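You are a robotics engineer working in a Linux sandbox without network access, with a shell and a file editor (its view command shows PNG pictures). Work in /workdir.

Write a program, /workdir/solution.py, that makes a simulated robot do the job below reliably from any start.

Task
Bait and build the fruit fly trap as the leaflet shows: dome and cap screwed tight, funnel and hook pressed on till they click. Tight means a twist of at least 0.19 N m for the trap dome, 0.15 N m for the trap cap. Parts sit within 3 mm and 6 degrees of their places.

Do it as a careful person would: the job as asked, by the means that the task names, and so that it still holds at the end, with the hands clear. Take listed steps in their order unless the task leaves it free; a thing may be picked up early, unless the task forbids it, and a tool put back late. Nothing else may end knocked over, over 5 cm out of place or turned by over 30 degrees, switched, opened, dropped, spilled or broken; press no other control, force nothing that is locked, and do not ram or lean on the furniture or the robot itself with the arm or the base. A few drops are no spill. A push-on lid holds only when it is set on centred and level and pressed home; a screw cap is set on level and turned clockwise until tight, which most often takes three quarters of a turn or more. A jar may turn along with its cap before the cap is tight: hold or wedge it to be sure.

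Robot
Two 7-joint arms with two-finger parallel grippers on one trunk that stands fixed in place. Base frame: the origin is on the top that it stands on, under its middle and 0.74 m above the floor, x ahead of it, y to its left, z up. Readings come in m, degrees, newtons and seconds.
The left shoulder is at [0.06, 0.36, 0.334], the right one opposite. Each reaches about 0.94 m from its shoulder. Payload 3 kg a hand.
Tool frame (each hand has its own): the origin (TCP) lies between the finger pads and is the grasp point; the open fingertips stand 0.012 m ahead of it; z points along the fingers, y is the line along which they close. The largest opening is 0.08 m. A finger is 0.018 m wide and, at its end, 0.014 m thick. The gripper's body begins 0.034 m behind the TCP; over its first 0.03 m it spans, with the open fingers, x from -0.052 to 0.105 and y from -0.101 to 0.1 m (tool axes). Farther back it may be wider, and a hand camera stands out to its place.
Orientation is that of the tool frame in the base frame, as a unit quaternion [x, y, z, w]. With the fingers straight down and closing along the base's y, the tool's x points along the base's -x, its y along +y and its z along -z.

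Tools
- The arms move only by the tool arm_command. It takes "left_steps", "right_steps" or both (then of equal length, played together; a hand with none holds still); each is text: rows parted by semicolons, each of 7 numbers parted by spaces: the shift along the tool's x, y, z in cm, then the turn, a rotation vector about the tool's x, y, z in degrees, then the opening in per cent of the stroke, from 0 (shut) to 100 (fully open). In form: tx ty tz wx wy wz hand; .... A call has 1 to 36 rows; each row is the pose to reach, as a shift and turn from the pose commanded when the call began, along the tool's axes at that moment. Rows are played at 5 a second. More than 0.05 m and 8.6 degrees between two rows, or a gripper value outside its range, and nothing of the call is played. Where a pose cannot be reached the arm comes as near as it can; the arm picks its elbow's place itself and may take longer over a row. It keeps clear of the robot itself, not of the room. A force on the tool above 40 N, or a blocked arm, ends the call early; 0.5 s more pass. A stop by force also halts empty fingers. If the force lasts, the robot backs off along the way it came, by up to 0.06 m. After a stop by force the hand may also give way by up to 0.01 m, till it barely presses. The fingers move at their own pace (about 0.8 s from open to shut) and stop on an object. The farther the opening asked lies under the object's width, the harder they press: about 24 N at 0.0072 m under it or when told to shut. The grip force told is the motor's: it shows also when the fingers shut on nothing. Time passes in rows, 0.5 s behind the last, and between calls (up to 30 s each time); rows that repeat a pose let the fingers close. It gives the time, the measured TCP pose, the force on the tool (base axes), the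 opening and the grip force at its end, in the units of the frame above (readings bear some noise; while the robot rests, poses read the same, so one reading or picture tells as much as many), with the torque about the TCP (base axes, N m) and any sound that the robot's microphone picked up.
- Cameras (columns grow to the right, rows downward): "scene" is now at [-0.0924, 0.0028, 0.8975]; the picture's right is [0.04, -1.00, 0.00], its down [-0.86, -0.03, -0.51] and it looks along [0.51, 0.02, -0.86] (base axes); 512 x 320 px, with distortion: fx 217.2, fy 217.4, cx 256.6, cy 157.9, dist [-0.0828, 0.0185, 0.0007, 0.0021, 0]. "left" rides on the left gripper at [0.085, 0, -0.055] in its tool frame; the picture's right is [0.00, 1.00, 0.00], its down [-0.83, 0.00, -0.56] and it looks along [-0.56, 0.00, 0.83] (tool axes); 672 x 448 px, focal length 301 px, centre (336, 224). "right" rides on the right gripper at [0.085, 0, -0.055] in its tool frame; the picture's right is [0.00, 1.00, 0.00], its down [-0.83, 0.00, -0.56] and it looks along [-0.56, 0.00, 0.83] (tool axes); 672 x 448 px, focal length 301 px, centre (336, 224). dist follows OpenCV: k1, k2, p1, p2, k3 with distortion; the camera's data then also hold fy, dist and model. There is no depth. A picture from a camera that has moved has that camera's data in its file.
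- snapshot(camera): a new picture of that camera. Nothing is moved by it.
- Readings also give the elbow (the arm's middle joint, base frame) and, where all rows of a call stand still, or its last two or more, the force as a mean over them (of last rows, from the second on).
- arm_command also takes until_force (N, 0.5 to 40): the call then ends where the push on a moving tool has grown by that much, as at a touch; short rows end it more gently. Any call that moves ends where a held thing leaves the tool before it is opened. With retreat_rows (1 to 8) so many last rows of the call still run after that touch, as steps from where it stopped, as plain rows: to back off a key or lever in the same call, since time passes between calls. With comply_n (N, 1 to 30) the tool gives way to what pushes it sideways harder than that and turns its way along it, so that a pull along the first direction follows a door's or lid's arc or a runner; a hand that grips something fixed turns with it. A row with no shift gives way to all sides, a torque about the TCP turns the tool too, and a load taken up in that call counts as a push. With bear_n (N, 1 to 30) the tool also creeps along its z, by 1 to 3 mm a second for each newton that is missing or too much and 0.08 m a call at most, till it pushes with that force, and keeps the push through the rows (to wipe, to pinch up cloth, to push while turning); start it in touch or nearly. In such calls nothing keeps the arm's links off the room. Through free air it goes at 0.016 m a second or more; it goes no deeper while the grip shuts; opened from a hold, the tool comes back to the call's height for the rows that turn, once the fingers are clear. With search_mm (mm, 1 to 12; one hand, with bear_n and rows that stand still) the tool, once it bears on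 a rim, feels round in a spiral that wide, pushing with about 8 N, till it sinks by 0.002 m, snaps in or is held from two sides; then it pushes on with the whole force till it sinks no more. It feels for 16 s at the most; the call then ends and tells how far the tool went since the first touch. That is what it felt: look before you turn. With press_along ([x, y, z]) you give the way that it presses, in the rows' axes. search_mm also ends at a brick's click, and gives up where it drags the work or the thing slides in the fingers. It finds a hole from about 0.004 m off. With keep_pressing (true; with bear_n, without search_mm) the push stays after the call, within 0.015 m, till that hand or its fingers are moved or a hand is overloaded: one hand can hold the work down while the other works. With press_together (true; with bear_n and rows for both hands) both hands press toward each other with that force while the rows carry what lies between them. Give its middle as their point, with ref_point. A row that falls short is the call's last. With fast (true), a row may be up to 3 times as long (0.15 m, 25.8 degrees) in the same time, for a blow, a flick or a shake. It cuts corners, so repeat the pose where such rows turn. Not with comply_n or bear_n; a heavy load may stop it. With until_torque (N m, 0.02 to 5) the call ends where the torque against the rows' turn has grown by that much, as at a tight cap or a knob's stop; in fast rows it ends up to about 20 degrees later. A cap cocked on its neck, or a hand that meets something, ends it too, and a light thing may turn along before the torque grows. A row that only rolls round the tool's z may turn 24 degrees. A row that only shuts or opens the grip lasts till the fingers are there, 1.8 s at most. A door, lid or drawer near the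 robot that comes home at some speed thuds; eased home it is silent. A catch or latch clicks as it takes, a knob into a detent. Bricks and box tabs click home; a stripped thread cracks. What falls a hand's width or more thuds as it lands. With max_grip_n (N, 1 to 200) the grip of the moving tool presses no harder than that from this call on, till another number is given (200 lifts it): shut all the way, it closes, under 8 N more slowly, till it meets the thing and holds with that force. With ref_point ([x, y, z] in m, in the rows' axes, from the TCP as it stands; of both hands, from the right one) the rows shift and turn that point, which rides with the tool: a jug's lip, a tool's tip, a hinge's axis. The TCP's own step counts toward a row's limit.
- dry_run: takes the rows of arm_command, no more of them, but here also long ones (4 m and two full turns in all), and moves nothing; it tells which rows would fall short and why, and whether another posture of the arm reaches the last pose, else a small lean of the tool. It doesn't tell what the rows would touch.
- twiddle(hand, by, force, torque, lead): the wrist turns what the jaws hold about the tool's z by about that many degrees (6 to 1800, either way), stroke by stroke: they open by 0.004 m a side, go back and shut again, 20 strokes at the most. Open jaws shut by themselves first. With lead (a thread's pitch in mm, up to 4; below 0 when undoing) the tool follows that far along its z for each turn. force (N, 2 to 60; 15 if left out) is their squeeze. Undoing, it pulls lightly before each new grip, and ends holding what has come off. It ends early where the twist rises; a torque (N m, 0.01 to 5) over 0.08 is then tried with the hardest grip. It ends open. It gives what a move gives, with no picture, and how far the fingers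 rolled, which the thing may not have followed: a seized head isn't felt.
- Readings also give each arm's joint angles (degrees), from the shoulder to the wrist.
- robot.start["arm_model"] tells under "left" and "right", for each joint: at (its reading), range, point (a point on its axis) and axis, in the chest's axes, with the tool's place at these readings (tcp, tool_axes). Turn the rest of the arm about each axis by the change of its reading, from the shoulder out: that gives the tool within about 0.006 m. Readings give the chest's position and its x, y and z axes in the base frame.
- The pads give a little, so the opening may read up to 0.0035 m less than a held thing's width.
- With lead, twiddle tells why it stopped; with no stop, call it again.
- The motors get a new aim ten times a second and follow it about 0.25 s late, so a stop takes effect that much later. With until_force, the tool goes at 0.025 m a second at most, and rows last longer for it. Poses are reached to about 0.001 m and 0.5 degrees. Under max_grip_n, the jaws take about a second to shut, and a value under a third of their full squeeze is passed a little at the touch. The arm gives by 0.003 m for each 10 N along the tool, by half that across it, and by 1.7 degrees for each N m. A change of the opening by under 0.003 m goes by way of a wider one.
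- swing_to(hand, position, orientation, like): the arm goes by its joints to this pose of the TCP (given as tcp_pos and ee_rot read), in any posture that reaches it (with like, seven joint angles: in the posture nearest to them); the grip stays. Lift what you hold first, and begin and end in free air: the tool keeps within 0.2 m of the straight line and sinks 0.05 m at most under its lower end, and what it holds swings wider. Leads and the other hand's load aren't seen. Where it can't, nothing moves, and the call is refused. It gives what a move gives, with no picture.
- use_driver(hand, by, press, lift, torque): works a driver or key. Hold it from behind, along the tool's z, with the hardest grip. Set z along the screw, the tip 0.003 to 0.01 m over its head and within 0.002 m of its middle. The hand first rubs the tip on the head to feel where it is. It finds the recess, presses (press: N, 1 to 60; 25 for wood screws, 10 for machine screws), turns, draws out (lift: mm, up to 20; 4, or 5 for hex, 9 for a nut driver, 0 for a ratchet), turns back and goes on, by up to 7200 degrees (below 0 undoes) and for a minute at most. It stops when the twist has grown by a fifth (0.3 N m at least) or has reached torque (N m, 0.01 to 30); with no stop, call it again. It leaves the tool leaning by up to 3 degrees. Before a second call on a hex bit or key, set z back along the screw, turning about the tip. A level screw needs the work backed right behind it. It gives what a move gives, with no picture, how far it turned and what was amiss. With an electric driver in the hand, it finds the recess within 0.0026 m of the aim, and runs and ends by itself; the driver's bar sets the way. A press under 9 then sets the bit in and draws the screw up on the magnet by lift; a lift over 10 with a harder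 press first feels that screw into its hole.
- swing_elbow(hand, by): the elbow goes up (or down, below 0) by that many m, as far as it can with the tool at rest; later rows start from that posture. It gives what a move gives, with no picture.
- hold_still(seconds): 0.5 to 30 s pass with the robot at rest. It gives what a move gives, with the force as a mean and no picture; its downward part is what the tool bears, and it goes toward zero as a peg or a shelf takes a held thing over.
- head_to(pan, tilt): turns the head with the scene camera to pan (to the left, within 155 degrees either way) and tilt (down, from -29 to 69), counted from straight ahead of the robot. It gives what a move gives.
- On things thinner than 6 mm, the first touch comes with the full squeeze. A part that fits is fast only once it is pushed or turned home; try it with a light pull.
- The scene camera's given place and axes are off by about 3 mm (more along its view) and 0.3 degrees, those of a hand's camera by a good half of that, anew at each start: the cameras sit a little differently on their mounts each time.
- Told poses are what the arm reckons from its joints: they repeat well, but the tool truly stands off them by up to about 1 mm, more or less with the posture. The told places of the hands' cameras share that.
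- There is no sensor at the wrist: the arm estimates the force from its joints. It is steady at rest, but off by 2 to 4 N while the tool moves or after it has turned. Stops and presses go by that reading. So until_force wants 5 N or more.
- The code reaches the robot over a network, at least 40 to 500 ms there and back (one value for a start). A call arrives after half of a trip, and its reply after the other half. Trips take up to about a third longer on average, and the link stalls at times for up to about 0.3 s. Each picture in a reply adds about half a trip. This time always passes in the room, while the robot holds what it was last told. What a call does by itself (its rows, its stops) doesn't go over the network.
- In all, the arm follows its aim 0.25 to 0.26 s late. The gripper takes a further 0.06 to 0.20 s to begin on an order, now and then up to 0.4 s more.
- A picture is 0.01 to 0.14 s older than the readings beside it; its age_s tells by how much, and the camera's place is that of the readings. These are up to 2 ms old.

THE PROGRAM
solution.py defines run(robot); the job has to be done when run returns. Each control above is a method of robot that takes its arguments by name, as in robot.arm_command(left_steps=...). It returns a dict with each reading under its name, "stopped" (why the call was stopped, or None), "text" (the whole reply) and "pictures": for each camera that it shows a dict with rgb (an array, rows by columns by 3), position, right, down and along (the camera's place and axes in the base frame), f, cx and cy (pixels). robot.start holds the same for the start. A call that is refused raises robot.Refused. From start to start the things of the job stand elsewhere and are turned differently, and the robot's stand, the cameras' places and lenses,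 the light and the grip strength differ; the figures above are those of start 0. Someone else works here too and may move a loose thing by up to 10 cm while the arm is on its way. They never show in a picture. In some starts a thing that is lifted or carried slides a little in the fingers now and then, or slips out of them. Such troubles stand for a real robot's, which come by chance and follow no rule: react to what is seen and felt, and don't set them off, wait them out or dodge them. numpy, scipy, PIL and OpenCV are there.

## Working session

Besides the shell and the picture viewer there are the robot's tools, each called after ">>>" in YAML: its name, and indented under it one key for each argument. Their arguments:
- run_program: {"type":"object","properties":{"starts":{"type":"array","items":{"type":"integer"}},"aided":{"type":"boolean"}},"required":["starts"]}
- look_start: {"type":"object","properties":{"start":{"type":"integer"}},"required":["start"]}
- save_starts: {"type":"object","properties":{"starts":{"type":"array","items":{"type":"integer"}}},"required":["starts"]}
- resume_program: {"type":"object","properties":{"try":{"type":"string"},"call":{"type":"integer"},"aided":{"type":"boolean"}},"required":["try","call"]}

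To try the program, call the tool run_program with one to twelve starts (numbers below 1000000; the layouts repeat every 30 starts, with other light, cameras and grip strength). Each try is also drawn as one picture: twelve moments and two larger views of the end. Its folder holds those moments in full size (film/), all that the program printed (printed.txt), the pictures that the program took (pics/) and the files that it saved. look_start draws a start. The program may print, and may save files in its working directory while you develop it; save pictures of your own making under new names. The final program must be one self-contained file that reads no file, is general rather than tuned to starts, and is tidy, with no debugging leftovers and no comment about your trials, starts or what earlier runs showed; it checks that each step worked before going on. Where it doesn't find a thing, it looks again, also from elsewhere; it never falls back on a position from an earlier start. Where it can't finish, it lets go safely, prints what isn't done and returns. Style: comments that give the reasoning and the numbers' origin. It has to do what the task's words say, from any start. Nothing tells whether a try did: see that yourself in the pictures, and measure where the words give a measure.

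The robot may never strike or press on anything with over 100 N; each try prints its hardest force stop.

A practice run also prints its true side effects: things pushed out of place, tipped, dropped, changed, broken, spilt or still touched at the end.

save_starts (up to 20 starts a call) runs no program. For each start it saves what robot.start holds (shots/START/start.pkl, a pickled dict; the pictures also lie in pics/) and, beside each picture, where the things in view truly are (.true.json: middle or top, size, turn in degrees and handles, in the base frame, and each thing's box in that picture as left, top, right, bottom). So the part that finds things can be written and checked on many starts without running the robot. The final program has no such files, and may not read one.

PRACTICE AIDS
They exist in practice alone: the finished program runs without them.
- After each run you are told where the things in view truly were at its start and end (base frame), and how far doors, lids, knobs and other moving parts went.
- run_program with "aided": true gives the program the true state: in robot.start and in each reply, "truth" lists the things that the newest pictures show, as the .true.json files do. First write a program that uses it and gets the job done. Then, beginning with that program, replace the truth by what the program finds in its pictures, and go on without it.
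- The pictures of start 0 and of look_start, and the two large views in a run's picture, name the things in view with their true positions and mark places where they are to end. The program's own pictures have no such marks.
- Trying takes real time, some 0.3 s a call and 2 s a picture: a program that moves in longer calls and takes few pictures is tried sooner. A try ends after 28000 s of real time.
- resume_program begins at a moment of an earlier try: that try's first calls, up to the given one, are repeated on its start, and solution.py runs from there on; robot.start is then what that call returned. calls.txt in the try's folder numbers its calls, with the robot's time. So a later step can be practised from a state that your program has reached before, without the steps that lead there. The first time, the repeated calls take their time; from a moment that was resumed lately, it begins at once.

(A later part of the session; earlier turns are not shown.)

```bash
cd /workdir && cat src/10_head.py src/20_shapes.py src/50_bench.py
```

```text
"""Bait and build the fruit fly trap."""
import re
from contextlib import suppress
from dataclasses import dataclass, replace
from itertools import product

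import cv2
import numpy as np
from scipy.ndimage import distance_transform_edt, median_filter
from scipy.optimize import least_squares
from scipy.spatial import ConvexHull
from scipy.spatial.distance import cdist
from scipy.spatial.transform import Rotation

MM = 0.001
X, Y, Z = np.eye(3)
BOARD = 8 * MM          # the board's top over the table


# ---------------------------------------------------------------- geometry

def unit(v):
    return v / np.maximum(np.linalg.norm(v, axis=-1, keepdims=True), 1e-12)


def flat(v):
    """The level part of a vector."""
    return np.asarray(v) * (1, 1, 0)


def length(v):
    return float(np.linalg.norm(v))


def heading(v):
    return float(np.degrees(np.arctan2(v[1], v[0])))


def wrap(degrees):
    return (degrees + 180) % 360 - 180


def turn(axis, degrees):
    return Rotation.from_rotvec(np.asarray(axis) * degrees, degrees=True).as_matrix()


def turn_vector(R):
    return Rotation.from_matrix(R).as_rotvec(degrees=True)


def angle(a, b):
    return float(np.degrees(np.arctan2(length(np.cross(a, b)), np.dot(a, b))))


def turn_onto(a, b):
    """The smallest turn that lays direction a on direction b."""
    return turn(unit(np.cross(a, b)), angle(a, b))


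def lattice(step, *spans):
    """All shifts on a grid, for spans given as (direction, reach either way)."""
    shifts = np.zeros((1, 3))
    for direction, reach in spans:
        n = int(np.ceil(reach / step))
        line = np.outer(np.arange(-n, n + 1) * step, direction)
        shifts = (shifts[:, None] + line).reshape(-1, 3)
    return shifts


class Pose:
    """A frame: origin p and axes R (as columns)."""

    def __init__(self, p=(0, 0, 0), R=np.eye(3)):
        self.p, self.R = np.array(p, float), np.array(R, float)

    def __matmul__(self, other):
        return Pose(self(other.p), self.R @ other.R)

    def __call__(self, points):
        return np.asarray(points) @ self.R.T + self.p

    def __add__(self, shift):
        return Pose(self.p + shift, self.R)

    def local(self, points):
        return (np.asarray(points) - self.p) @ self.R

    def inverse(self):
        return Pose(-self.p @ self.R, self.R.T)

    def turned(self, R, pivot):
        return Pose(pivot + R @ (self.p - pivot), R @ self.R)

    @property
    def axis(self):
        return self.R[:, 2]

    @property
    def tilt(self):
        return angle(self.axis, Z)


# ------------------------------------------------------------------ shapes

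class Shape:
    """A turned part: its half section as (radius, height over its foot) in mm.

    The hook also has a wire, given by its middle line in the part's x-z plane.
    """
    CELL, MARGIN = 0.25 * MM, 40 * MM
    WIRE = 2.5 * MM     # the wire's radius

    def __init__(self, name, colour, section, wire=(), reversible=False):
        self.name, self.colour = name, colour
        self.section = np.array(section, float) * MM
        self.wire = np.array([(x, 0, z) for x, z in wire], float).reshape(-1, 3) * MM
        self.radius = max([self.section[:, 0].max(), *(np.abs(self.wire[:, 0]) + self.WIRE)])
        self.height = max([self.section[:, 1].max(), *(self.wire[:, 2] + self.WIRE)])
        self.middle = Z * self.height / 2
        self.reversible = reversible        # alike at both ends
        # The distance from its surface, on a grid over radius and height; below zero inside.
        cells = np.round((self.section + (0, self.MARGIN)) / self.CELL).astype(np.int32)
        solid = np.zeros(cells.max(0)[::-1] + round(self.MARGIN / self.CELL), np.uint8)
        cv2.fillPoly(solid, [cells], 1)
        self.field = (distance_transform_edt(1 - solid) - distance_transform_edt(solid)) * self.CELL
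        self.corners = np.vstack([ring(r, z, 24) for r, z in self.section]
                                 + [self.wire + s * self.WIRE * d for s in (-1, 1) for d in (X, Y, Z)])

    def rests(self, standing):
        """The ways it can stand, or else lie, on a level surface, 20 degrees apart."""
        if len(self.wire):      # it lies on its body and on either side of its bow
            leans = [np.eye(3)] if standing else [turn(Y, 95) @ turn(Z, roll) for roll in (-90, 90)]
            return [turn(Z, yaw) @ lean for lean in leans for yaw in range(0, 360, 20)]
        if standing:
            return [np.eye(3)]
        hull = self.section[ConvexHull(self.section).vertices]
        tilts = [90 - np.degrees(np.arctan2(r1 - r0, z1 - z0))
                 for (r0, z0), (r1, z1) in zip(hull, np.roll(hull, -1, 0)) if z1 - z0 > 11 * MM]
        yaws = range(0, 180 if self.reversible else 360, 20)
        upside_down = [] if self.reversible else [turn(Y, 180)]
        return [turn(Z, yaw) @ turn(Y, tilt) for tilt in tilts for yaw in yaws] + upside_down

    def leans(self):
        """The ways it may lean on something: any, about 22 degrees apart; the long hook only a little."""
        if len(self.wire):
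            return ([turn(way, 18) @ R for R in self.rests(True) for way in ring(1, 0, 8)]
                    + [turn(R[:, 0], lean) @ R for R in self.rests(False) for lean in (-18, 18)])
        return [turn(Z, yaw) @ turn(Y, tilt) for tilt in range(0, 91 if self.reversible else 181, 22)
                for yaw in np.arange(0, 360, 22 / max(np.sin(np.radians(tilt)), 0.05))]

    def resting(self, R, spot, level=BOARD):
        """Its pose when turned by R with its middle over the spot, touching the surface."""
        pose = Pose(flat(spot - R @ self.middle), R)
        if len(self.wire) and pose.tilt < 1:    # the hook's holder keeps it 2 mm clear of the board
            level += 2 * MM
        return pose + Z * (level - pose(self.corners)[:, 2].min())

    def depth(self, points):
        """How far points (in the part's frame) lie inside its turned body; below zero outside."""
        rows, cols = self.field.shape
        col = np.minimum(np.hypot(points[..., 0], points[..., 1]) / self.CELL + 0.5, cols - 1)
        row = np.clip((points[..., 2] + self.MARGIN) / self.CELL + 0.5, 0, rows - 1)
        return -self.field[row.astype(int), col.astype(int)]

    def distance(self, points):
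        """From the nearest of these points to the part, up to MARGIN."""
        nearest = -self.depth(points).max()
        if len(self.wire):
            nearest = min(nearest, cdist(points, self.wire[::3]).min() - self.WIRE)
        return nearest

    def hides(self, points, eye):
        """Which points this part hides from the eye (all in the part's frame)."""
        if self.colour == "clear":
            return np.zeros(len(points), bool)
        rays = unit(eye - points)
        size = np.hypot(self.radius, self.height / 2)
        entry = np.maximum(((self.middle - points) * rays).sum(1) - size, 0)
        steps = entry[:, None] + np.arange(0, 2 * size, 1.2 * MM)
        # Half a millimetre of grace, so that an edge does not hide itself.
        return (self.depth(points[:, None] + steps[..., None] * rays[:, None]) > 0.6 * MM).any(1)

    def edges(self, eye, spacing):
        """Points and tangents of the creases and outlines that the eye sees."""
        points, tangents = [], []
        away, bearing = np.hypot(*eye[:2]) + 1e-9, np.arctan2(eye[1], eye[0])
        for (r0, z0), (r1, z1) in zip(self.section, np.roll(self.section, -1, 0)):
            if r0 > 0:
                circle = ring(r0, z0, int(np.clip(2 * np.pi * r0 / spacing, 10, 90)))
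                points.append(circle)
                tangents.append(np.cross(Z, circle))
            if abs(z1 - z0) > MM and min(r0, r1) > 0:
                # A cone's outline runs where its surface is edge-on to the eye.
                cosine = (r0 + (r1 - r0) * (eye[2] - z0) / (z1 - z0)) / away
                count = int(np.ceil(abs(z1 - z0) / spacing))
                share = (np.arange(count)[:, None] + 0.5) / count
                for side in (-1, 1) if abs(cosine) < 1 else ():
                    a = bearing + side * np.arccos(cosine)
                    out = np.array([np.cos(a), np.sin(a), 0])
                    line = (r1 - r0) * out + (z1 - z0) * Z
                    points.append(r0 * out + z0 * Z + share * line)
                    tangents.append(np.tile(line, (count, 1)))
        if len(self.wire):
            along = np.gradient(self.wire, axis=0)
            across = unit(np.cross(along, eye - self.wire)) * self.WIRE
            points += [self.wire + across, self.wire - across]
            tangents += [along, along]
        points, tangents = np.vstack(points), unit(np.vstack(tangents))
        seen = ~self.hides(points, eye)
        return points[seen], tangents[seen]


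def ring(radius, height, count):
    a = np.arange(count) * 2 * np.pi / count
    return np.stack([radius * np.cos(a), radius * np.sin(a), np.full(count, height)], 1)


def hook_wire():
    """Up from the body, slantwise out to the bow, and round the bow to its open end."""
    a = np.radians(np.arange(230, -41, -6))
    bow = np.stack([16 * np.cos(a), 63 + 16 * np.sin(a)], 1)
    return np.vstack([np.linspace((0, 32), (0, 42), 6), np.linspace((0, 42), bow[0], 8)[1:-1], bow])


# The sections are measured from close pictures of the parts.
BOWL = Shape("bowl", "yellow", [
    (13.7, 0), (54.5, 0), (54.5, 42), (52, 42), (52, 50), (49.4, 50), (49.4, 40), (51.7, 40), (51.7, 4),
    (20.3, 4), (20.3, 18), (16.9, 18), (16.9, 28), (13.7, 28)])
FUNNEL = Shape("funnel", "black", [(17.5, 0), (20.2, 0), (20.2, 13.4), (10.8, 36), (7.7, 36), (17.5, 12)])
TABLET = Shape("tablet", "speckled", [(0, 0), (8.1, 0), (9, 1), (9, 17), (8.1, 18), (0, 18)], reversible=True)
DOME = Shape("dome", "clear", [
    (52.5, 1), (55.8, 0), (55.9, 8.7), (52, 8.8), (50.9, 43.9), (18.9, 64), (18.9, 87.8), (16, 87.8), (15.4, 64)])
BASKET = Shape("basket", "green", [
    (0, 0), (13.3, 0), (14.4, 1.5), (14.4, 38), (18.3, 38), (18.3, 40), (14.6, 40), (14.6, 50), (12.3, 50),
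    (11.3, 49), (11.3, 4), (0, 4)])
STICK = Shape("stick", "red", [(0, 0), (9.2, 0), (10.5, 1.5), (10.5, 43.5), (9, 45), (0, 45)], reversible=True)
CAP = Shape("cap", "green", [
    (19.5, 0), (22.3, 0), (22.4, 24.5), (20.7, 26), (7.8, 26), (7.8, 38), (5.1, 38), (3.7, 36.8), (3.7, 23),
    (19.5, 23)])
HOOK = Shape("hook", "black", [(0, 0), (3.4, 0), (3.4, 10), (6.9, 10), (6.9, 29), (3, 32), (0, 32)], hook_wire())
FACE = Shape("tablet", "speckled", [(0, 17.5), (8.1, 17.5), (8.1, 18), (0, 18)])    # all that is lit in the well
WELL = Shape("well", "yellow", [(10.5, 0), (12.7, 0), (12.7, 6), (10.5, 6)])


# --------------------------------------------------- what stands in the way

def box(xs, ys, zs, spacing):
    """Points on the faces of a box given by its spans in mm."""
    axes = [np.linspace(a, b, int(abs(b - a) / spacing) + 2) for a, b in (xs, ys, zs)]
    grid = np.stack(np.meshgrid(*axes, indexing="ij"), -1)
    faces = np.ones(grid.shape[:3], bool)
    faces[1:-1, 1:-1, 1:-1] = False
    return grid[faces] * MM


# The hand without its fingers, in the tool frame, as the other hand's camera shows it.
HAND_BODY = np.vstack([
    box((-20, 20), (-102, 102), (-34, -140), 9),    # the gripper
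    box((-52, -20), (-17, 17), (-44, -80), 9),      # the block on its back
    box((20, 112), (-22, 22), (-66, -95), 12),      # the camera and its strut
    box((76, 98), (-22, 22), (-47, -66), 9),
    box((-46, 46), (-46, 46), (-105, -150), 20),    # the wrist
    box((-60, 60), (-60, 60), (-150, -290), 30)])


def hand_points(opening):
    rows = np.linspace(12 * MM, -34 * MM, 17)
    inner, outer = (np.interp(-rows, -FINGER[:, 0], FINGER[:, k]) for k in (1, 2))
    fingers = [(x * 9.5 * MM, side * (opening / 2 + y), z)
               for z, a, b in zip(rows, inner, outer) for y in np.linspace(a, b, 4)
               for x in (-1, -0.5, 0, 0.5, 1) for side in (-1, 1)]
    return np.vstack([fingers, HAND_BODY])


# The blocks that keep the bowl from turning, taken as a whole ring, and the rings that the slim parts stand in.
FIXTURE = Shape("fixture", "grey", [(56, 0), (76, 0), (76, 13), (56, 13)])
HOLDERS = {shape: Shape("holder", "grey", [(inner, 0), (outer, 0), (outer, top), (inner, top)])
           for shape, inner, outer, top in ((BASKET, 15.3, 19.6, 9), (STICK, 11, 15.6, 9), (HOOK, 3.8, 8.6, 12))}


class Bench:
    """Where things were last seen, and how much room that leaves for a hand."""
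    HALF_SIZE = 0.18, 0.45      # of the board, which has the bowl's fixture in its middle

    def __init__(self, bowl):
        self.frame = Pose(flat(bowl.p))     # the board's; x points away from the bowl's well
        self.things = {BOWL: bowl, FIXTURE: bowl}

    def others(self, *shapes):
        return [(shape, pose) for shape, pose in self.things.items() if shape not in shapes]

    def spots(self, step, margin):
        return self.frame(lattice(step, (X, self.HALF_SIZE[0] + margin), (Y, self.HALF_SIZE[1] + margin)))

    def level(self, spot):
        """The height of the board or, beside it, of the table."""
        return BOARD if np.all(np.abs(self.frame.local(spot)[:2]) < self.HALF_SIZE) else 0

    def room(self, points, *ignored):
        """The least distance from these points to anything that stands on or around the board.

        What lies beyond the board is kept clear of unseen: at its ends things up to 0.16 m high, and
        behind it the leaflet's stand, which is 0.27 m high and leans back by one in three.
        """
        x, y, z = self.frame.local(points).T
        behind = np.maximum(self.HALF_SIZE[0] + 0.015 + z / 3 - x, z - 0.28)
        beside = np.maximum(self.HALF_SIZE[1] + 0.02 + z / 2 - np.abs(y), z - 0.16)
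        room = min(behind.min(), beside.min(), Shape.MARGIN)
        for shape, pose in self.others(*ignored):
            near = np.abs(points - pose(shape.middle)).max(1) < np.hypot(shape.radius, shape.height / 2) + room
            if near.any():
                room = min(room, shape.distance(pose.local(points[near])))
        return room

    def travel(self, hand, goal):
        """Up, across and down, no higher than it takes to pass 12 mm clear of everything."""
        points = hand_points(hand.gap)
        if hand.load:
            points = np.vstack([points, hand.hold(hand.load.corners)])
        start = hand.aim
        for height in np.arange(0, 0.3, 0.01) + max(start.p[2], goal.p[2]):
            up, over = (pose + Z * (height - pose.p[2]) for pose in (start, goal))
            swept = (pose(points) for pose in hand.path(up, over, 0.015))
            if height > 0.33 or all(min(self.room(s), s[:, 2].min() - BOARD) > 12 * MM for s in swept):
                break
        pace = 0.02 if hand.load else 0.045     # 0.1 m/s with a part, so that it is not jolted
        legs = ((start, up), (up, over), (over, goal))
        hand.play([pose for leg in legs for pose in hand.path(*leg, pace)] + [goal])
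```

```bash
cd /workdir && sed -n 1,330p src/60_job.py
```

```text
# ----------------------------------------------------------------- the job

@dataclass(frozen=True)
class Step:
    """One picture of the leaflet. Lengths in m; heights in the trap count from the bowl's foot."""
    shape: Shape
    guides: tuple           # the parts whose axis it has to meet
    mouth: float            # where its foot meets their rim
    seat: float             # where its foot belongs
    release: float          # where its foot is when the way down ends
    grip: float             # the pads' middle over its foot, when it stands
    width: float            # its width there
    waist: tuple            # the same two for taking it from the side
    spare: float = 20 * MM  # how much wider the fingers open in the trap
    pitch: float = 0        # the tool's slant, in degrees
    squeeze: float = 22     # N; at this the pads slip at about 0.5 N m, which spares the threads
    clicks: bool = False
    thread: float = 0       # how far it sinks in a turn
    torque: float = 0       # N m that the task calls tight


def in_mm(*values):
    return tuple(v * MM for v in values)


STEPS = (
    # Opened any wider, the fingers would touch the bowl's rim.
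    Step(FUNNEL, (BOWL,), *in_mm(28, 18, 18, 11, 40.4), in_mm(8, 40.4), spare=6 * MM, clicks=True),
    # The well is so near the wall that the fingers have to slant in and may barely open.
    Step(TABLET, (BOWL,), *in_mm(10, 4, 7.5, 18.5, 18), in_mm(11, 18), spare=2.6 * MM, pitch=20, squeeze=14),
    Step(DOME, (BOWL,), *in_mm(50, 42, 45, 76, 37.8), in_mm(79, 37.8), thread=4 * MM, torque=0.19),
    Step(BASKET, (DOME,), *in_mm(130, 92, 93, 49, 29.2), in_mm(25, 28.8)),
    # It is let go when the fingertips are 2 mm over the basket, and slides down the rest.
    Step(STICK, (BASKET,), *in_mm(142, 96, 111, 41, 21), in_mm(32, 21)),
    Step(CAP, (DOME, BASKET), *in_mm(132, 120, 124.4, 16, 44.6), in_mm(14, 44.6), thread=3.5 * MM, torque=0.15),
    # By the top of its bow, which then lies in the grooves of the pads.
    Step(HOOK, (CAP,), *in_mm(158, 148, 148, 76, 5), in_mm(24, 13.8), spare=50 * MM, clicks=True),
)
WELL_PLACE = np.array(in_mm(-36, 0, 4))     # in the bowl, which shares the board's axes
SEEN = 0.48     # parts rate 0.55 and more where they are, and look-alikes about 0.3


class Looker:
    """Keeps track of where things are, with the camera of the hand that is at work."""

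    def __init__(self, robot):
        self.sounds = []
        self.hands = [Hand(robot, side, self.sounds) for side in ("left", "right")]
        self.hand = None        # the one at work; the other is parked
        self.bench = None
        self.trap_views = None  # the working hand's last pictures of the trap, while nothing has touched it
        self.built = [BOWL]     # the parts that make up the trap so far

    def fits(self, tool, opening, *ignored):
        """The room round the working hand in that pose; below zero if its arm cannot take the pose."""
        hand = self.hand
        if abs(hand.twist(tool)) > 145 or hand.strain(tool(-0.2 * Z)) > 0.16:
            return -1
        return self.bench.room(tool(hand_points(opening)), *ignored)

    def employ(self, place):
        """Give the work to the hand that reaches the place best, and park the other."""
        best = min(self.hands, key=lambda hand: hand.strain(place) + 0.05 * (hand is not self.hand))
        if best is not self.hand:
            self.park(next(hand for hand in self.hands if hand is not best))
            self.hand, self.trap_views = best, None
        if not best.calibrated:
            self.calibrate()

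    def park(self, hand):
        hand.unwind()
        self.bench.travel(hand, Pose((0.38, 0.68 * hand.sign, 0.34), attitude(0)))

    def peer(self, point, distance, turned=0, pitch=10):
        """A picture of the point by the working hand, from the nearest side that leaves it room."""
        hand = self.hand
        yaw = hand.easy_yaw(point) + turned * hand.sign
        for lean, extra, more in product((0, -25, 25), (0, 0.04, 0.08, 0.14), (0, 25, -25, 50, -50, 80, -80)):
            pose = hand.vantage(point, distance + extra, yaw + more, pitch + lean)
            if self.fits(pose, hand.gap) > 12 * MM and hand.reaches(pose):
                self.bench.travel(hand, pose)
                return hand.look()
        raise Mishap("there is no room to look from")

    def survey(self):
        """Both hands look down on the table in front of the robot, till the bowl is found."""
        for hand in self.hands:     # first up, since a hand may start right over the leaflet
            hand.move(Pose((*hand.aim.p[:2], 0.35), hand.aim.R))
            hand.move(Pose((0.42, 0.24 * hand.sign, 0.35), attitude(0)))
        for y, z, pitch in ((0.24, 0.26, 20), (0.18, 0.33, 10), (0.4, 0.33, 25)):
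            views = []
            for hand in self.hands:
                hand.move(Pose((0.4, y * hand.sign, z), attitude(0, pitch)))
                views.append(hand.look())
            table = lattice(0.04, (X, 0.2), (Y, 0.6)) + 0.38 * X
            rating, bowl = max((scan(view, BOWL, table) for view in views), key=rating_of)
            if rating > SEEN:
                break
        else:
            raise Mishap("the bowl is nowhere to be seen")
        bench = self.bench = Bench(Pose(bowl.p))
        for shape in (step.shape for step in STEPS):
            rating, pose = max((scan(view, shape, bench.spots(0.04, -0.02)) for view in views), key=rating_of)
            DEBUG("survey", shape, rating, pose)
            if rating > SEEN:
                bench.things[shape] = pose
                if shape in HOLDERS:
                    bench.things[HOLDERS[shape]] = Pose(flat(pose.p) + Z * BOARD)

    def calibrate(self):
        """Three pictures round the bowl give the camera's true place, the bowl's, and its well's side."""
        bench = self.bench
        bowl, others = bench.things[BOWL], bench.others(BOWL, FIXTURE)
        views = [self.peer(bowl(BOWL.middle), 0.17, turned, 0) for turned in (-90, 0, 90)]
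        poses = [home_in([view], BOWL, bowl, (X, Y, Z), 8 * MM, (*LEVEL, slide(Z)), others)[1] for view in views]
        self.hand.mount, bowl = calibrate(views, BOWL, poses, others)
        self.hand.calibrated, self.trap_views = True, None if DOME in self.built else views
        bench.things[BOWL] = bench.things[FIXTURE] = bowl
        if self.built == [BOWL]:
            bench.frame = Pose(flat(bowl.p), well_side(views, bowl))

    def inspect(self, shape, expected, reach=3 * MM):
        """Measure a part in the trap from two sides, near where it is expected: (rating, pose)."""
        bench = self.bench
        if self.trap_views is None:
            top = max([expected.p[2] + shape.height] + [bench.things[part].p[2] + part.height for part in self.built])
            point = flat(bench.things[BOWL].p) + Z * (top - 0.02)
            self.trap_views = [self.peer(point, 0.16, turned) for turned in (45, 125)]
        others = bench.others(shape, FIXTURE)
        if shape is TABLET:
            return home_in(self.trap_views, FACE, expected, (X, Y, Z), reach, (*LEVEL, slide(Z)), others)
        return fit_free(self.trap_views, shape, expected, reach, others)

    def find_seat(self, step):
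        """The pose that the part has to take, from the parts that guide it as the working hand sees them.

        Each arm is off by up to 1 mm in its own way, and the bowl has that much play in its fixture.
        """
        places = []
        for guide in step.guides:
            rating, pose = self.inspect(guide, self.bench.things[guide])
            DEBUG("guide", guide, rating, pose)
            if rating > 0.2 and pose.tilt < 6:
                places.append(pose(Z * (BOARD + step.mouth - pose.p[2])))
        if not places:
            raise Mishap(f"the {step.guides[0].name} is not seen in its place")
        return self.seat(step, np.mean(places, 0))

    def seat(self, step, axis):
        """The part's pose in the finished trap, whose axis goes through that point."""
        seat = Pose(flat(axis) + Z * (BOARD + step.seat), self.bench.frame.R)
        if step.shape is HOOK:      # its bow in line with the bowl's lugs, as the leaflet draws it
            return seat @ Pose(R=turn(Z, 90))
        return seat @ Pose(flat(WELL_PLACE)) if step.shape is TABLET else seat

    def seated(self, step, seat):
        """The part's pose if it is seen upright in its seat, all the way down or not; else None."""
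        self.bench.things[step.shape] = seat
        rating, pose = self.inspect(step.shape, seat, 6 * MM)
        DEBUG("seated", step.shape, rating, pose, (pose.p - seat.p) / MM, pose.tilt)
        # The loose parts have up to 2.5 mm of play in their seats, and the measure adds to that.
        if rating > 0.3 and length(flat(pose(step.shape.middle) - seat.p)) < 4.5 * MM and pose.tilt < 7:
            return pose
        return None

    def follow(self, view, *skipped):
        """Someone may have moved any loose part: keep up with those that stood in this picture."""
        bench = self.bench
        for shape, pose in bench.others(*self.built, FIXTURE, *HOLDERS.values(), *skipped):
            others = bench.others(shape, FIXTURE)
            if view.sees(pose(shape.corners)).all() and scan(view, shape, [pose.p], True, others)[0] < 0.25:
                rating, now = scan(view, shape, pose.p + lattice(0.04, (X, 0.12), (Y, 0.12)), True, others)
                DEBUG("follow", shape, rating, now)
                if rating > SEEN:
                    bench.things[shape] = now

    def guesses(self, shape, last):
        """Places where the part may be: first round its last place, then all over the table."""
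        bench = self.bench
        trap = flat(bench.things[BOWL].p)
        stations = sorted(bench.frame(lattice(0.2, (Y, 0.4))), key=lambda point: length(point - last))
        for point in [last, *stations]:
            self.employ(point)
            spots = [spot for spot in bench.spots(0.04, 0.08) if length(spot - point) < 0.24]
            for turned in (90, 0, -90):
                view = self.peer(point, 0.33, turned, 20)
                for standing in (True, False):
                    rating, pose = scan(view, shape, spots, standing, bench.others(shape, FIXTURE))
                    DEBUG("scan", shape, rating, pose, standing)
                    if rating > 0.8 * SEEN:
                        yield pose(shape.middle)
                        spots = [spot for spot in spots if length(flat(spot - pose(shape.middle))) > 0.03]
                if turned == 90 and length(point - trap) < 0.12:
                    if DOME in self.built or shape is DOME:     # it can only have stayed on top
                        top = bench.things[self.built[-1]].p[2] + self.built[-1].height
                        yield trap + Z * (max(top, BOARD + BOWL.height) - 8 * MM) + shape.middle
                    else:
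                        views = [self.peer(trap + 0.04 * Z, 0.2, side, 20) for side in (90, 0, -90)]
                        inside = trap + 0.04 * Z + lattice(3 * MM, (X, 0.045), (Y, 0.045), (Z, 0.021))
                        yield colour_spot(views, shape, inside)

    def measure(self, shape, middle):
        """Look at a place from three sides; True if the part is there, whose pose is then noted."""
        bench = self.bench
        bench.things[shape] = Pose(middle - shape.middle)   # so that the hand keeps clear of it
        self.employ(middle)
        views = [self.peer(middle, 0.13 + 1.5 * shape.radius, turned) for turned in (90, 0, -90)]
        rating, pose = locate(views, shape, middle, bench.level(middle), bench.others(shape, FIXTURE))
        DEBUG("measure", shape, rating, pose, heading(pose.R[:, 0]))
        if shape.reversible and pose.tilt > 90:
            pose = pose.turned(turn(pose.R[:, 0], 180), pose(shape.middle))
        bench.things[shape] = pose
        return rating > 0.9 * SEEN

    def find(self, step):
        """Look for a part that is not, or may not be, where it was."""
        shape, bench = step.shape, self.bench
        last = bench.things.get(shape, bench.things[BOWL])(shape.middle)
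        seat = self.seat(step, bench.things[BOWL].p)
        if length(flat(last - seat.p)) < 0.03:
            self.employ(seat.p)
            if pose := self.seated(step, seat):
                bench.things[shape] = pose
                return
        elif last[2] < BOARD + shape.height and self.measure(shape, last):
            return
        if not any(self.measure(shape, middle) for middle in self.guesses(shape, flat(last))):
            raise Lost(f"the {shape.name} is nowhere to be seen")


def well_side(views, bowl):
    """The bowl's axes, from where on its floor the ring of the well shows."""
    def support(yaw):
        pose = bowl @ Pose(R=turn(Z, yaw)) @ Pose(WELL_PLACE)
        drawn = [(view, view.draw(WELL, pose, [(BOWL, bowl)])) for view in views]
        return np.concatenate([edginess(view.contrast(view.project(d.points), d.normals, 1.2))
                               for view, d in drawn if len(d.points)] + [np.zeros(10)]).mean()

    yaw = max(range(0, 360, 3), key=support)
    yaw = max(yaw + np.arange(-2, 2.1, 0.4), key=support)
    DEBUG("well", yaw, support(yaw))
    return turn(Z, yaw)


@dataclass
class Grasp:
    tool: Pose
    width: float        # the part's, between the pads
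    cost: float         # how much room (m) it is worth to do without this grasp
    opening: float = 0


class Handler(Looker):
    """Takes parts, carries them and lowers them."""

    def direct_grasps(self, step, pose, seat):
        """The grasps with which the part can go straight into its seat."""
        if step.shape is HOOK:      # it has room all round up there, so it may be held from any side
            for tool, width, hold in self.cross_grasps(step, pose):
                seated = seat @ hold.inverse()
                if self.fits(seated, width + 20 * MM, HOOK, CAP) > 5 * MM and self.hand.reaches(seated):
                    yield Grasp(tool, width, (0.3 * angle(seated.axis, -Z) + 0.1 * angle(tool.axis, -Z)) * MM)
        elif pose.tilt < 7:
            for yaw in range(-180, 180, 15):
                R = attitude(yaw, step.pitch)
                # Held aslant, a part would swivel into the groove down the pads' middle, so it goes beside that.
                tool = Pose(pose(Z * step.grip) - R @ (Z * PAD + X * 6.5 * MM * bool(step.pitch)), R)
                yield Grasp(tool, step.width, abs(yaw) * 0.04 * MM)

    def detour_grasps(self, step, pose):
        """The grasps with which it can be put down elsewhere; the more upright, the better."""
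        for tool, width, hold in self.cross_grasps(step, pose):
            lean = (setting_down(step.shape, hold) @ hold).tilt
            yield Grasp(tool, width, (0.6 * lean + 0.1 * angle(tool.axis, -Z) + 20 * abs(tool.R[2, 1])) * MM)
        if abs(pose.tilt - 90) < 15 and step.shape.height < 0.06:   # by its two ends, just to move it
            middle = pose(step.shape.middle) + Z * (PAD + 2 * MM)
            for yaw in heading(pose.axis) + np.array([0, 180]):
                yield Grasp(Pose(middle, attitude(yaw)), step.shape.height, 70 * MM)

    def cross_grasps(self, step, pose):
        """All grasps across the part's axis that keep the hand off the board: (tool, width, hold)."""
        shape, level = step.shape, self.bench.level(pose.p)
        ends = [pose] + [pose.turned(turn(pose.R[:, 0], 180), pose(shape.middle))] * shape.reversible
        across = unit(np.cross(Z, pose.axis)) if 7 < pose.tilt < 173 else pose.R[:, 1]
        (height, width), rolls = step.waist, range(0, 360, 10)
        if shape is HOOK and pose.tilt < 30:
            (height, width), rolls, across = (step.grip, step.width), (0, 180), pose.R[:, 1]
        for end, roll, pitch in product(ends, rolls, range(-48, 65, 16)):
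            y = turn(pose.axis, roll) @ across
            if abs(y[2]) > 0.45:
                continue
            z = unit(y * y[2] - Z)
            R = turn(y, pitch) @ np.transpose([np.cross(y, z), y, z])
            # The axis passes 4 mm beside the pads' middle, where their two grooves cross.
            beside = np.cross(y, end.axis) * np.clip(3 * np.cross(y, end.axis) @ R[:, 2], -1, 1)
            tool = Pose(end(Z * height) - PAD * R[:, 2] - 4 * MM * beside, R)
            lift = max(level + 1.5 * MM - tool(hand_points(width + 20 * MM))[:, 2].min(), 0)
            if lift < 3.5 * MM:
                yield tool + Z * lift, width, (tool + Z * lift).inverse() @ end

    def choose(self, shape, grasps):
        """The best of the grasps that the hand has room to come down to, or None."""
        hand, pose, options = self.hand, self.bench.things[shape], []
        for grasp, spare in product(grasps, (30 * MM, 12 * MM, 6 * MM)):
            opening = grasp.width + spare
            way = [grasp.tool + Z * up for up in (0, 0.012, 0.03)]
            room = min(self.fits(tool, opening, shape) for tool in way)
            if room > 0 and all(shape.distance(pose.local(tool(hand_points(opening)))) > 2 * MM for tool in way):
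                merit = min(room, 12 * MM) + 5 * min(room, 4 * MM) + spare / 4 - grasp.cost
                options.append((merit, replace(grasp, opening=opening)))
        options = [grasp for _, grasp in sorted(options, key=rating_of, reverse=True)]
        return next((grasp for grasp in options[:40] if hand.reaches(grasp.tool)), None)

    def take(self, step, grasp):
        """Grip the part. It is looked at from above and again between the fingers, as it may be moved any time."""
        shape, hand, bench = step.shape, self.hand, self.bench
        pose, others = bench.things[shape], bench.others(shape, FIXTURE)
        clear = pose(shape.corners)[:, 2].max() + 22 * MM - grasp.tool.p[2]
        hand.open(grasp.opening)
        bench.travel(hand, grasp.tool + Z * (clear + 0.03))
        view = hand.look()
        rating, seen = home_in([view], shape, pose, (X, Y), 10 * MM, LEVEL, others)
        DEBUG("over", shape, rating, seen, "yaw", heading(grasp.tool.R[:, 1]) - 90, "pitch", np.degrees(np.arcsin(grasp.tool.R[2, 0])), grasp.opening / MM)
        if rating < 0.7 * SEEN:
            raise Mishap("it is not where it was")
        bench.things[shape], tool = seen, grasp.tool + (seen.p - pose.p)
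        before = bench.room(grasp.tool(hand_points(grasp.opening)), shape)
        self.follow(view, shape)
```

```bash
cd /workdir && sed -n 330,642p src/60_job.py
```

```text
        self.follow(view, shape)
        if bench.room(tool(hand_points(grasp.opening)), shape) < min(before - 1.5 * MM, 4 * MM):
            raise Mishap("something stands in the hand's way")
        hand.move_exactly(tool + Z * clear)
        if hand.feel(-Z * clear, 9) and hand.pose.p[2] > tool.p[2] + 1.5 * MM:
            raise Mishap("the fingers met something on their way down")
        view = hand.look()
        rating, pose = home_in([view], shape, seen, (X, Y), 4 * MM, LEVEL, others)
        DEBUG("at", shape, rating, pose, (pose.p - seen.p) / MM)
        if rating < 0.25 or length(pose.p - seen.p) > 3 * MM:
            raise Mishap("it is not between the fingers")
        hand.close(step.squeeze)
        DEBUG("gap", (hand.gap - grasp.width) / MM)
        if not -4.2 * MM < hand.gap - grasp.width < 2 * MM:     # the pads and their grooves give a little
            hand.open(grasp.opening)
            raise Mishap("the fingers did not close on it")
        hand.load, hand.hold = shape, view.tool.inverse() @ pose
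        hand.hold += -Y * hand.hold(shape.middle)[1]    # the fingers have centred it

    def lift(self):
        """Slowly and straight up, out of a holder if the part is in one."""
        self.bench.things.pop(self.hand.load)
        self.hand.move(self.hand.aim + Z * 0.02, 0.007)

    def check_hold(self):
        """See how the part sits in the fingers now: as it was taken, slid, or also swivelled between the pads.

        A freer fit always rates a little higher, so it is believed only if it rates clearly higher.
        """
        hand, shape = self.hand, self.hand.load
        views = [hand.look()]
        tool = views[0].tool
        x, y, z = tool.R.T
        taken = tool @ hand.hold
        fits = [(0, home_in(views, shape, taken, (X, Y), MM, LEVEL))]
        if shape is TABLET:     # its speckles blur its edges: only a clear slide shows
            fits = [(0, (fits[0][1][0], taken)), (0.12, home_in(views, shape, taken, (Z,), 10 * MM, (slide(Z),)))]
        else:
            slides = [slide(x), slide(y), slide(z)]
            for angles, motions in (((0,), slides), (range(-32, 33, 4), slides + [swivel(y, tool(Z * PAD))])):
                poses = [taken.turned(turn(y, degrees), tool(Z * PAD)) for degrees in angles]
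                rough = ranked(views, shape, poses, (x, z), 11 * MM, 1.2 * MM)[0][1]
                match = home_in(views, shape, rough, (x, y, z), MM, motions)
                swivelled = angle(match[1].axis, taken.axis)
                fits.append((0.04 + min(0.02 * swivelled, 0.04 + 0.005 * swivelled), match))
        rating, pose = max(fits, key=lambda fit: fit[1][0] - fit[0])[1]
        DEBUG("held", shape, rating, pose, (pose.p - taken.p) / MM, [round(float(f[1][0]), 2) for f in fits])
        if rating < 0.2:
            raise Mishap("it is not seen in the fingers as it was taken")
        hand.hold = tool.inverse() @ pose

    def foot(self):
        """The height of the held part's foot over the board."""
        return self.hand.pose(self.hand.hold.p)[2] - BOARD

    def tool_for(self, step, seat):
        """The tool's pose that brings the held part upright to its seat."""
        hand = self.hand
        if step.shape is HOOK:
            return seat @ hand.hold.inverse()
        if step.shape is TABLET:
            R = attitude(heading(seat.R[:, 0]), step.pitch)
        else:       # as it is held, if the wrist can then still turn a quarter clockwise
            easy = hand.easy_yaw(seat.p)
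            R = attitude(easy + np.clip(wrap(heading(hand.aim.R[:, 1]) - 90 - easy), -40 if step.thread else -130, 130))
            R = turn_onto(R @ hand.hold.axis, Z) @ R
        return Pose(seat.p - R @ hand.hold.p, R)

    def insert(self, step, seat):
        """Lower the held part past the rim of its seat.

        If it lands on the rim, it is lifted and tried round about; dragging it there could tip the trap,
        which only stands in its fixture.
        """
        hand = self.hand
        above = Z * (max(step.mouth, 54 * MM) + 14 * MM - step.seat)    # the funnel's top is at 54 mm
        self.bench.travel(hand, self.tool_for(step, seat) + above)
        self.check_hold()
        self.trap_views, heard = None, len(self.sounds)
        hand.move_exactly(self.tool_for(step, seat) + above)
        entry = Z * (step.mouth + 3 * MM - step.seat)
        if hand.feel(entry - above, 9) and self.foot() > step.mouth + 4 * MM:
            raise Mishap("it meets something over its place")

        def is_in():
            # Under the push that ends a touch, the hand reads up to 2.5 mm lower than the rim.
            return "snap" in self.sounds[heard:] or self.foot() < max(step.mouth - 4 * MM, step.release + 1.2 * MM)

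        for offset in [np.zeros(3), *ring(1.1 * MM, 0, 6), *ring(2.2 * MM, 0, 10)]:
            hand.move_exactly(self.tool_for(step, seat) + entry + offset, 0.008)
            touched = hand.feel(Z * (step.release - self.foot()))
            DEBUG("down", touched, self.foot() / MM)
            if not is_in() and not offset.any():
                self.check_hold()
            if is_in():
                return
            hand.move(hand.aim + Z * (step.mouth + 2 * MM - self.foot()), 0.008)
        raise Mishap("it does not go in")

    def let_go(self, opening):
        """Open, and draw back half way between straight up and along the fingers, clear of both sides."""
        hand = self.hand
        if hand.load:
            self.bench.things[hand.load] = hand.pose @ hand.hold
        hand.open(opening)
        hand.move(hand.aim + 0.05 * unit(Z - hand.aim.axis), 0.008)
        hand.move(hand.aim + Z * 0.02)
        hand.open(STROKE)

    def put_down(self, step):
        """Put the held part on a free spot of the board, as upright as the grasp allows."""
        shape, hand, bench = step.shape, self.hand, self.bench
        with suppress(Mishap):      # then the guarded way down has to find the board
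            self.check_hold()
        low = setting_down(shape, hand.hold)
        lean = (low @ hand.hold).tilt
        around = np.vstack([ring(shape.radius, BOARD + z, 12) for z in (0.005, 0.03)] + [Z * 0.015])

        def awkward(spot):
            """There is most room 0.2 m to either side of the trap, a little away from the arms' feet."""
            x, y, _ = bench.frame.local(spot)
            return np.hypot(x - 0.04, abs(y) - 0.2) + 0.2 * length(spot - hand.aim.p) + hand.strain(spot)

        spots = sorted((spot for spot in bench.spots(0.03, -0.06) if bench.room(spot + around) > 25 * MM), key=awkward)
        options = []
        for spot, yaw in product(spots[:40], range(0, 360, 20)):
            tool = Pose(spot, turn(Z, yaw)) @ low
            room = min(self.fits(tool + back * unit(Z - tool.axis), hand.gap + 0.03) for back in (0, 0.05))
            if room > 8 * MM:
                if lean > 20:   # it may well lie down again, and then wants room for a slanting grasp
                    way = heading((tool @ hand.hold).axis)
                    slants = attitude(way + 180, -32), attitude(way, 48)
                    room = min(room, max(-0.02, *(self.fits(Pose(spot + 0.025 * Z, R), STROKE) for R in slants)))
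                effort = abs(hand.twist(tool)) * 0.05 * MM + 0.1 * (awkward(spot) + hand.strain(tool(-0.2 * Z)))
                options.append((min(room, 25 * MM) - effort, tool))
        tools = [tool for _, tool in sorted(options, key=rating_of, reverse=True)]
        tool = next((tool for tool in tools[:10] + tools[10::5] if hand.reaches(tool)), None)
        if tool is None:
            raise Mishap("there is no free place to put it down")
        DEBUG("put", tool, heading(tool.R[:, 1]) - 90, lean)
        bench.travel(hand, tool + Z * 0.03)
        hand.feel(-Z * 0.0305, 6)
        self.let_go(hand.gap + 0.03)


def setting_down(shape, hold):
    """The tool's pose that puts a held part on the board at the origin, as upright as the hand's bulk allows."""
    upright = np.degrees(np.arctan2(hold.axis[0], -hold.axis[2]))
    points = hand_points(2 * shape.radius)
    if shape is HOOK or abs(hold.axis[1]) > 0.7:    # it cannot stand, or is held by its ends
        upright = 0
    for pitch in np.linspace(np.clip(upright, -60, 70), 0, 20):
        tool = shape.resting(attitude(0, pitch) @ hold.R, np.zeros(3)) @ hold.inverse()
        if tool(points)[:, 2].min() > BOARD + 1.5 * MM:
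            break
    return tool + Z * max(BOARD + MM - tool(points)[:, 2].min(), 0)


class Builder(Handler):
    """Works through the leaflet."""

    def __init__(self, robot):
        super().__init__(robot)
        self.troubles = Mishap, robot.Refused

    def clicked(self):
        return self.sounds[-1:] == ["snap"]

    def press(self, step):
        """Push till the click is heard; about 5 N do it. The arm gives by 0.3 mm for each newton."""
        for force in (12, 20, 30):
            self.hand.feel(Z * (step.seat - force * 0.4 * MM - self.foot()), force)
            DEBUG("press", self.foot() / MM, self.clicked())
            if self.clicked():
                return
        raise Mishap("no click was heard")

    def screw(self, step, seat):
        """Turn clockwise, stroke by stroke, till the part twice holds more torque than the task asks for.

        The torque reading has an unknown offset that changes whenever the arm moves. Opening the fingers
        does not move it, so the drop in the reading then is the torque that the part was holding.
        """
        hand = self.hand
        rise = np.clip(self.foot() + MM, step.seat, step.release) - step.seat
        start = Pose(seat.p + Z * (rise + step.grip + PAD), attitude(heading(hand.aim.R[:, 1]) - 90))
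        full = 360 * rise / step.thread
        self.bench.things[step.shape] = seat
        turned, proofs = 0, 0
        while turned < full + 500:
            stroke = 95 if turned < full else 25 if proofs else 50
            sink = step.thread * (min(turned + stroke, full) - min(turned, full)) / 360
            shares = np.linspace(0, 1, 13 if stroke > 25 else 7)[1:]
            poses = [hand.aim.turned(turn(Z, -stroke * s), seat.p) + -Z * sink * s for s in shares]
            hand.play(poses, **({} if turned else {"bear_n": 4}))      # the push starts the thread
            turned += stroke
            held = hand.torque()
            hand.open(step.width + 14 * MM)
            held -= hand.torque()
            DEBUG("screw", turned, held)
            proofs += turned > full and held > step.torque + 0.07      # the margin is that difference's noise
            if proofs == 2:
                return
            hand.move(start + -Z * step.thread * min(turned, full) / 360)
            hand.close(step.squeeze)
        raise Mishap("it does not get tight")

    def attempt(self, step):
        """Go on with a step from where its part is. False if that only moved it to a better place."""
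        shape, bench = step.shape, self.bench
        pose = bench.things[shape]
        self.employ(pose.p)
        hand, seat = self.hand, self.find_seat(step)
        placed = length(flat(pose(shape.middle) - seat.p)) < 4.5 * MM and pose.tilt < 7
        placed = placed and pose.p[2] - BOARD < max(step.release + 2 * MM, step.seat + 5 * MM * step.clicks)
        if not placed:
            grasp = self.choose(shape, self.direct_grasps(step, pose, seat))
            detour = None if grasp else self.choose(shape, self.detour_grasps(step, pose))
            if not grasp and not detour:
                raise Mishap("the hand has no room to take it")
            self.take(step, grasp or detour)
            self.lift()
            if detour:
                self.put_down(step)
                return False
            self.insert(step, seat)
        elif step.clicks or step.thread:
            yaw = heading(pose.R[:, 0]) if shape is HOOK else hand.easy_yaw(seat.p) + 40
            yaw += 180 * (abs(wrap(yaw - hand.easy_yaw(seat.p))) > 90)
            tool = Pose(flat(seat.p) + Z * (pose.p[2] + step.grip + PAD), attitude(yaw))
            self.take(step, Grasp(tool, step.width, 0, step.width + step.spare))
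            self.trap_views = None
        if step.clicks:
            self.press(step)
        if step.thread:
            self.screw(step, seat)
        if step.clicks or step.thread or not placed:
            self.let_go(step.width + step.spare)
        pose = self.seated(step, seat)
        # A quarter turn short leaves a thread 0.9 mm high; if it was tightened anew, that was the measure's error.
        if pose is None or pose.p[2] - seat.p[2] > (0.9 * MM if step.thread and not placed else 3.5 * MM):
            raise Mishap("it is not seen down in its place")
        if step.clicks and not self.clicked():
            raise Mishap("it was heard to come off again")
        return True

    def recover(self, step):
        """Get the working hand empty and clear, and note where its part was last."""
        hand, bench = self.hand, self.bench
        self.trap_views = None
        if hand is None:
            return
        if hand.load and hand.still_holds():
            if length(flat(hand.pose(hand.hold.p) - bench.frame.p)) < 5 * MM and self.foot() < step.release + MM:
                self.let_go(step.width + step.spare)    # it may be fast there, and would lift the trap
            else:
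                bench.things.pop(hand.load, None)
                hand.move(hand.aim + Z * 0.02, 0.007)
                self.put_down(step)
        else:
            if hand.load:
                bench.things[hand.load], hand.load = hand.pose @ hand.hold, None
            with suppress(Mishap):      # as far as the arm gets
                hand.move(hand.aim + Z * np.clip(0.3 - hand.aim.p[2], 0, 0.07), 0.01)
            hand.open(STROKE)

    def fit(self, step, unsure=False):
        """One step of the leaflet. After a mishap it goes on from wherever the part then is."""
        name = step.shape.name
        if step.clicks:
            self.sounds.clear()
        # One picture may show the hook's bow edge-on, so its turn is always measured from several sides.
        unsure, upset = unsure or step.shape is HOOK or step.shape not in self.bench.things, False
        for _ in range(12):
            try:
                if upset:
                    self.recover(step)
                if self.hand:
                    self.hand.unwind()
                if unsure:
                    self.find(step)
                if self.attempt(step):
                    print(f"The {name} is in place.")
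                    DEBUG("joints", self.hand.side, self.hand.read("joint angles"))
                    return
                unsure, upset = True, False
            except self.troubles as trouble:
                print(f"The {name}: {trouble}.")
                unsure = upset = True
        raise Lost(f"the {name} did not get into its place")

    def build(self):
        step = STEPS[0]
        try:
            self.survey()
            for step in STEPS:
                if step.shape is DOME and not self.clicked():   # a finger has knocked the funnel loose
                    self.fit(STEPS[0], unsure=True)
                self.fit(step)
                self.built.append(step.shape)
            print("The trap is baited and built.")
        except (Lost, *self.troubles) as trouble:
            missing = ", ".join(step.shape.name for step in STEPS if step.shape not in self.built)
            print(f"Stopping, as {trouble}. Not done: {missing}.")
            with suppress(*self.troubles):
                self.recover(step)
        if self.hand:
            with suppress(*self.troubles):
                self.park(self.hand)


def run(robot):
    Builder(robot).build()
```

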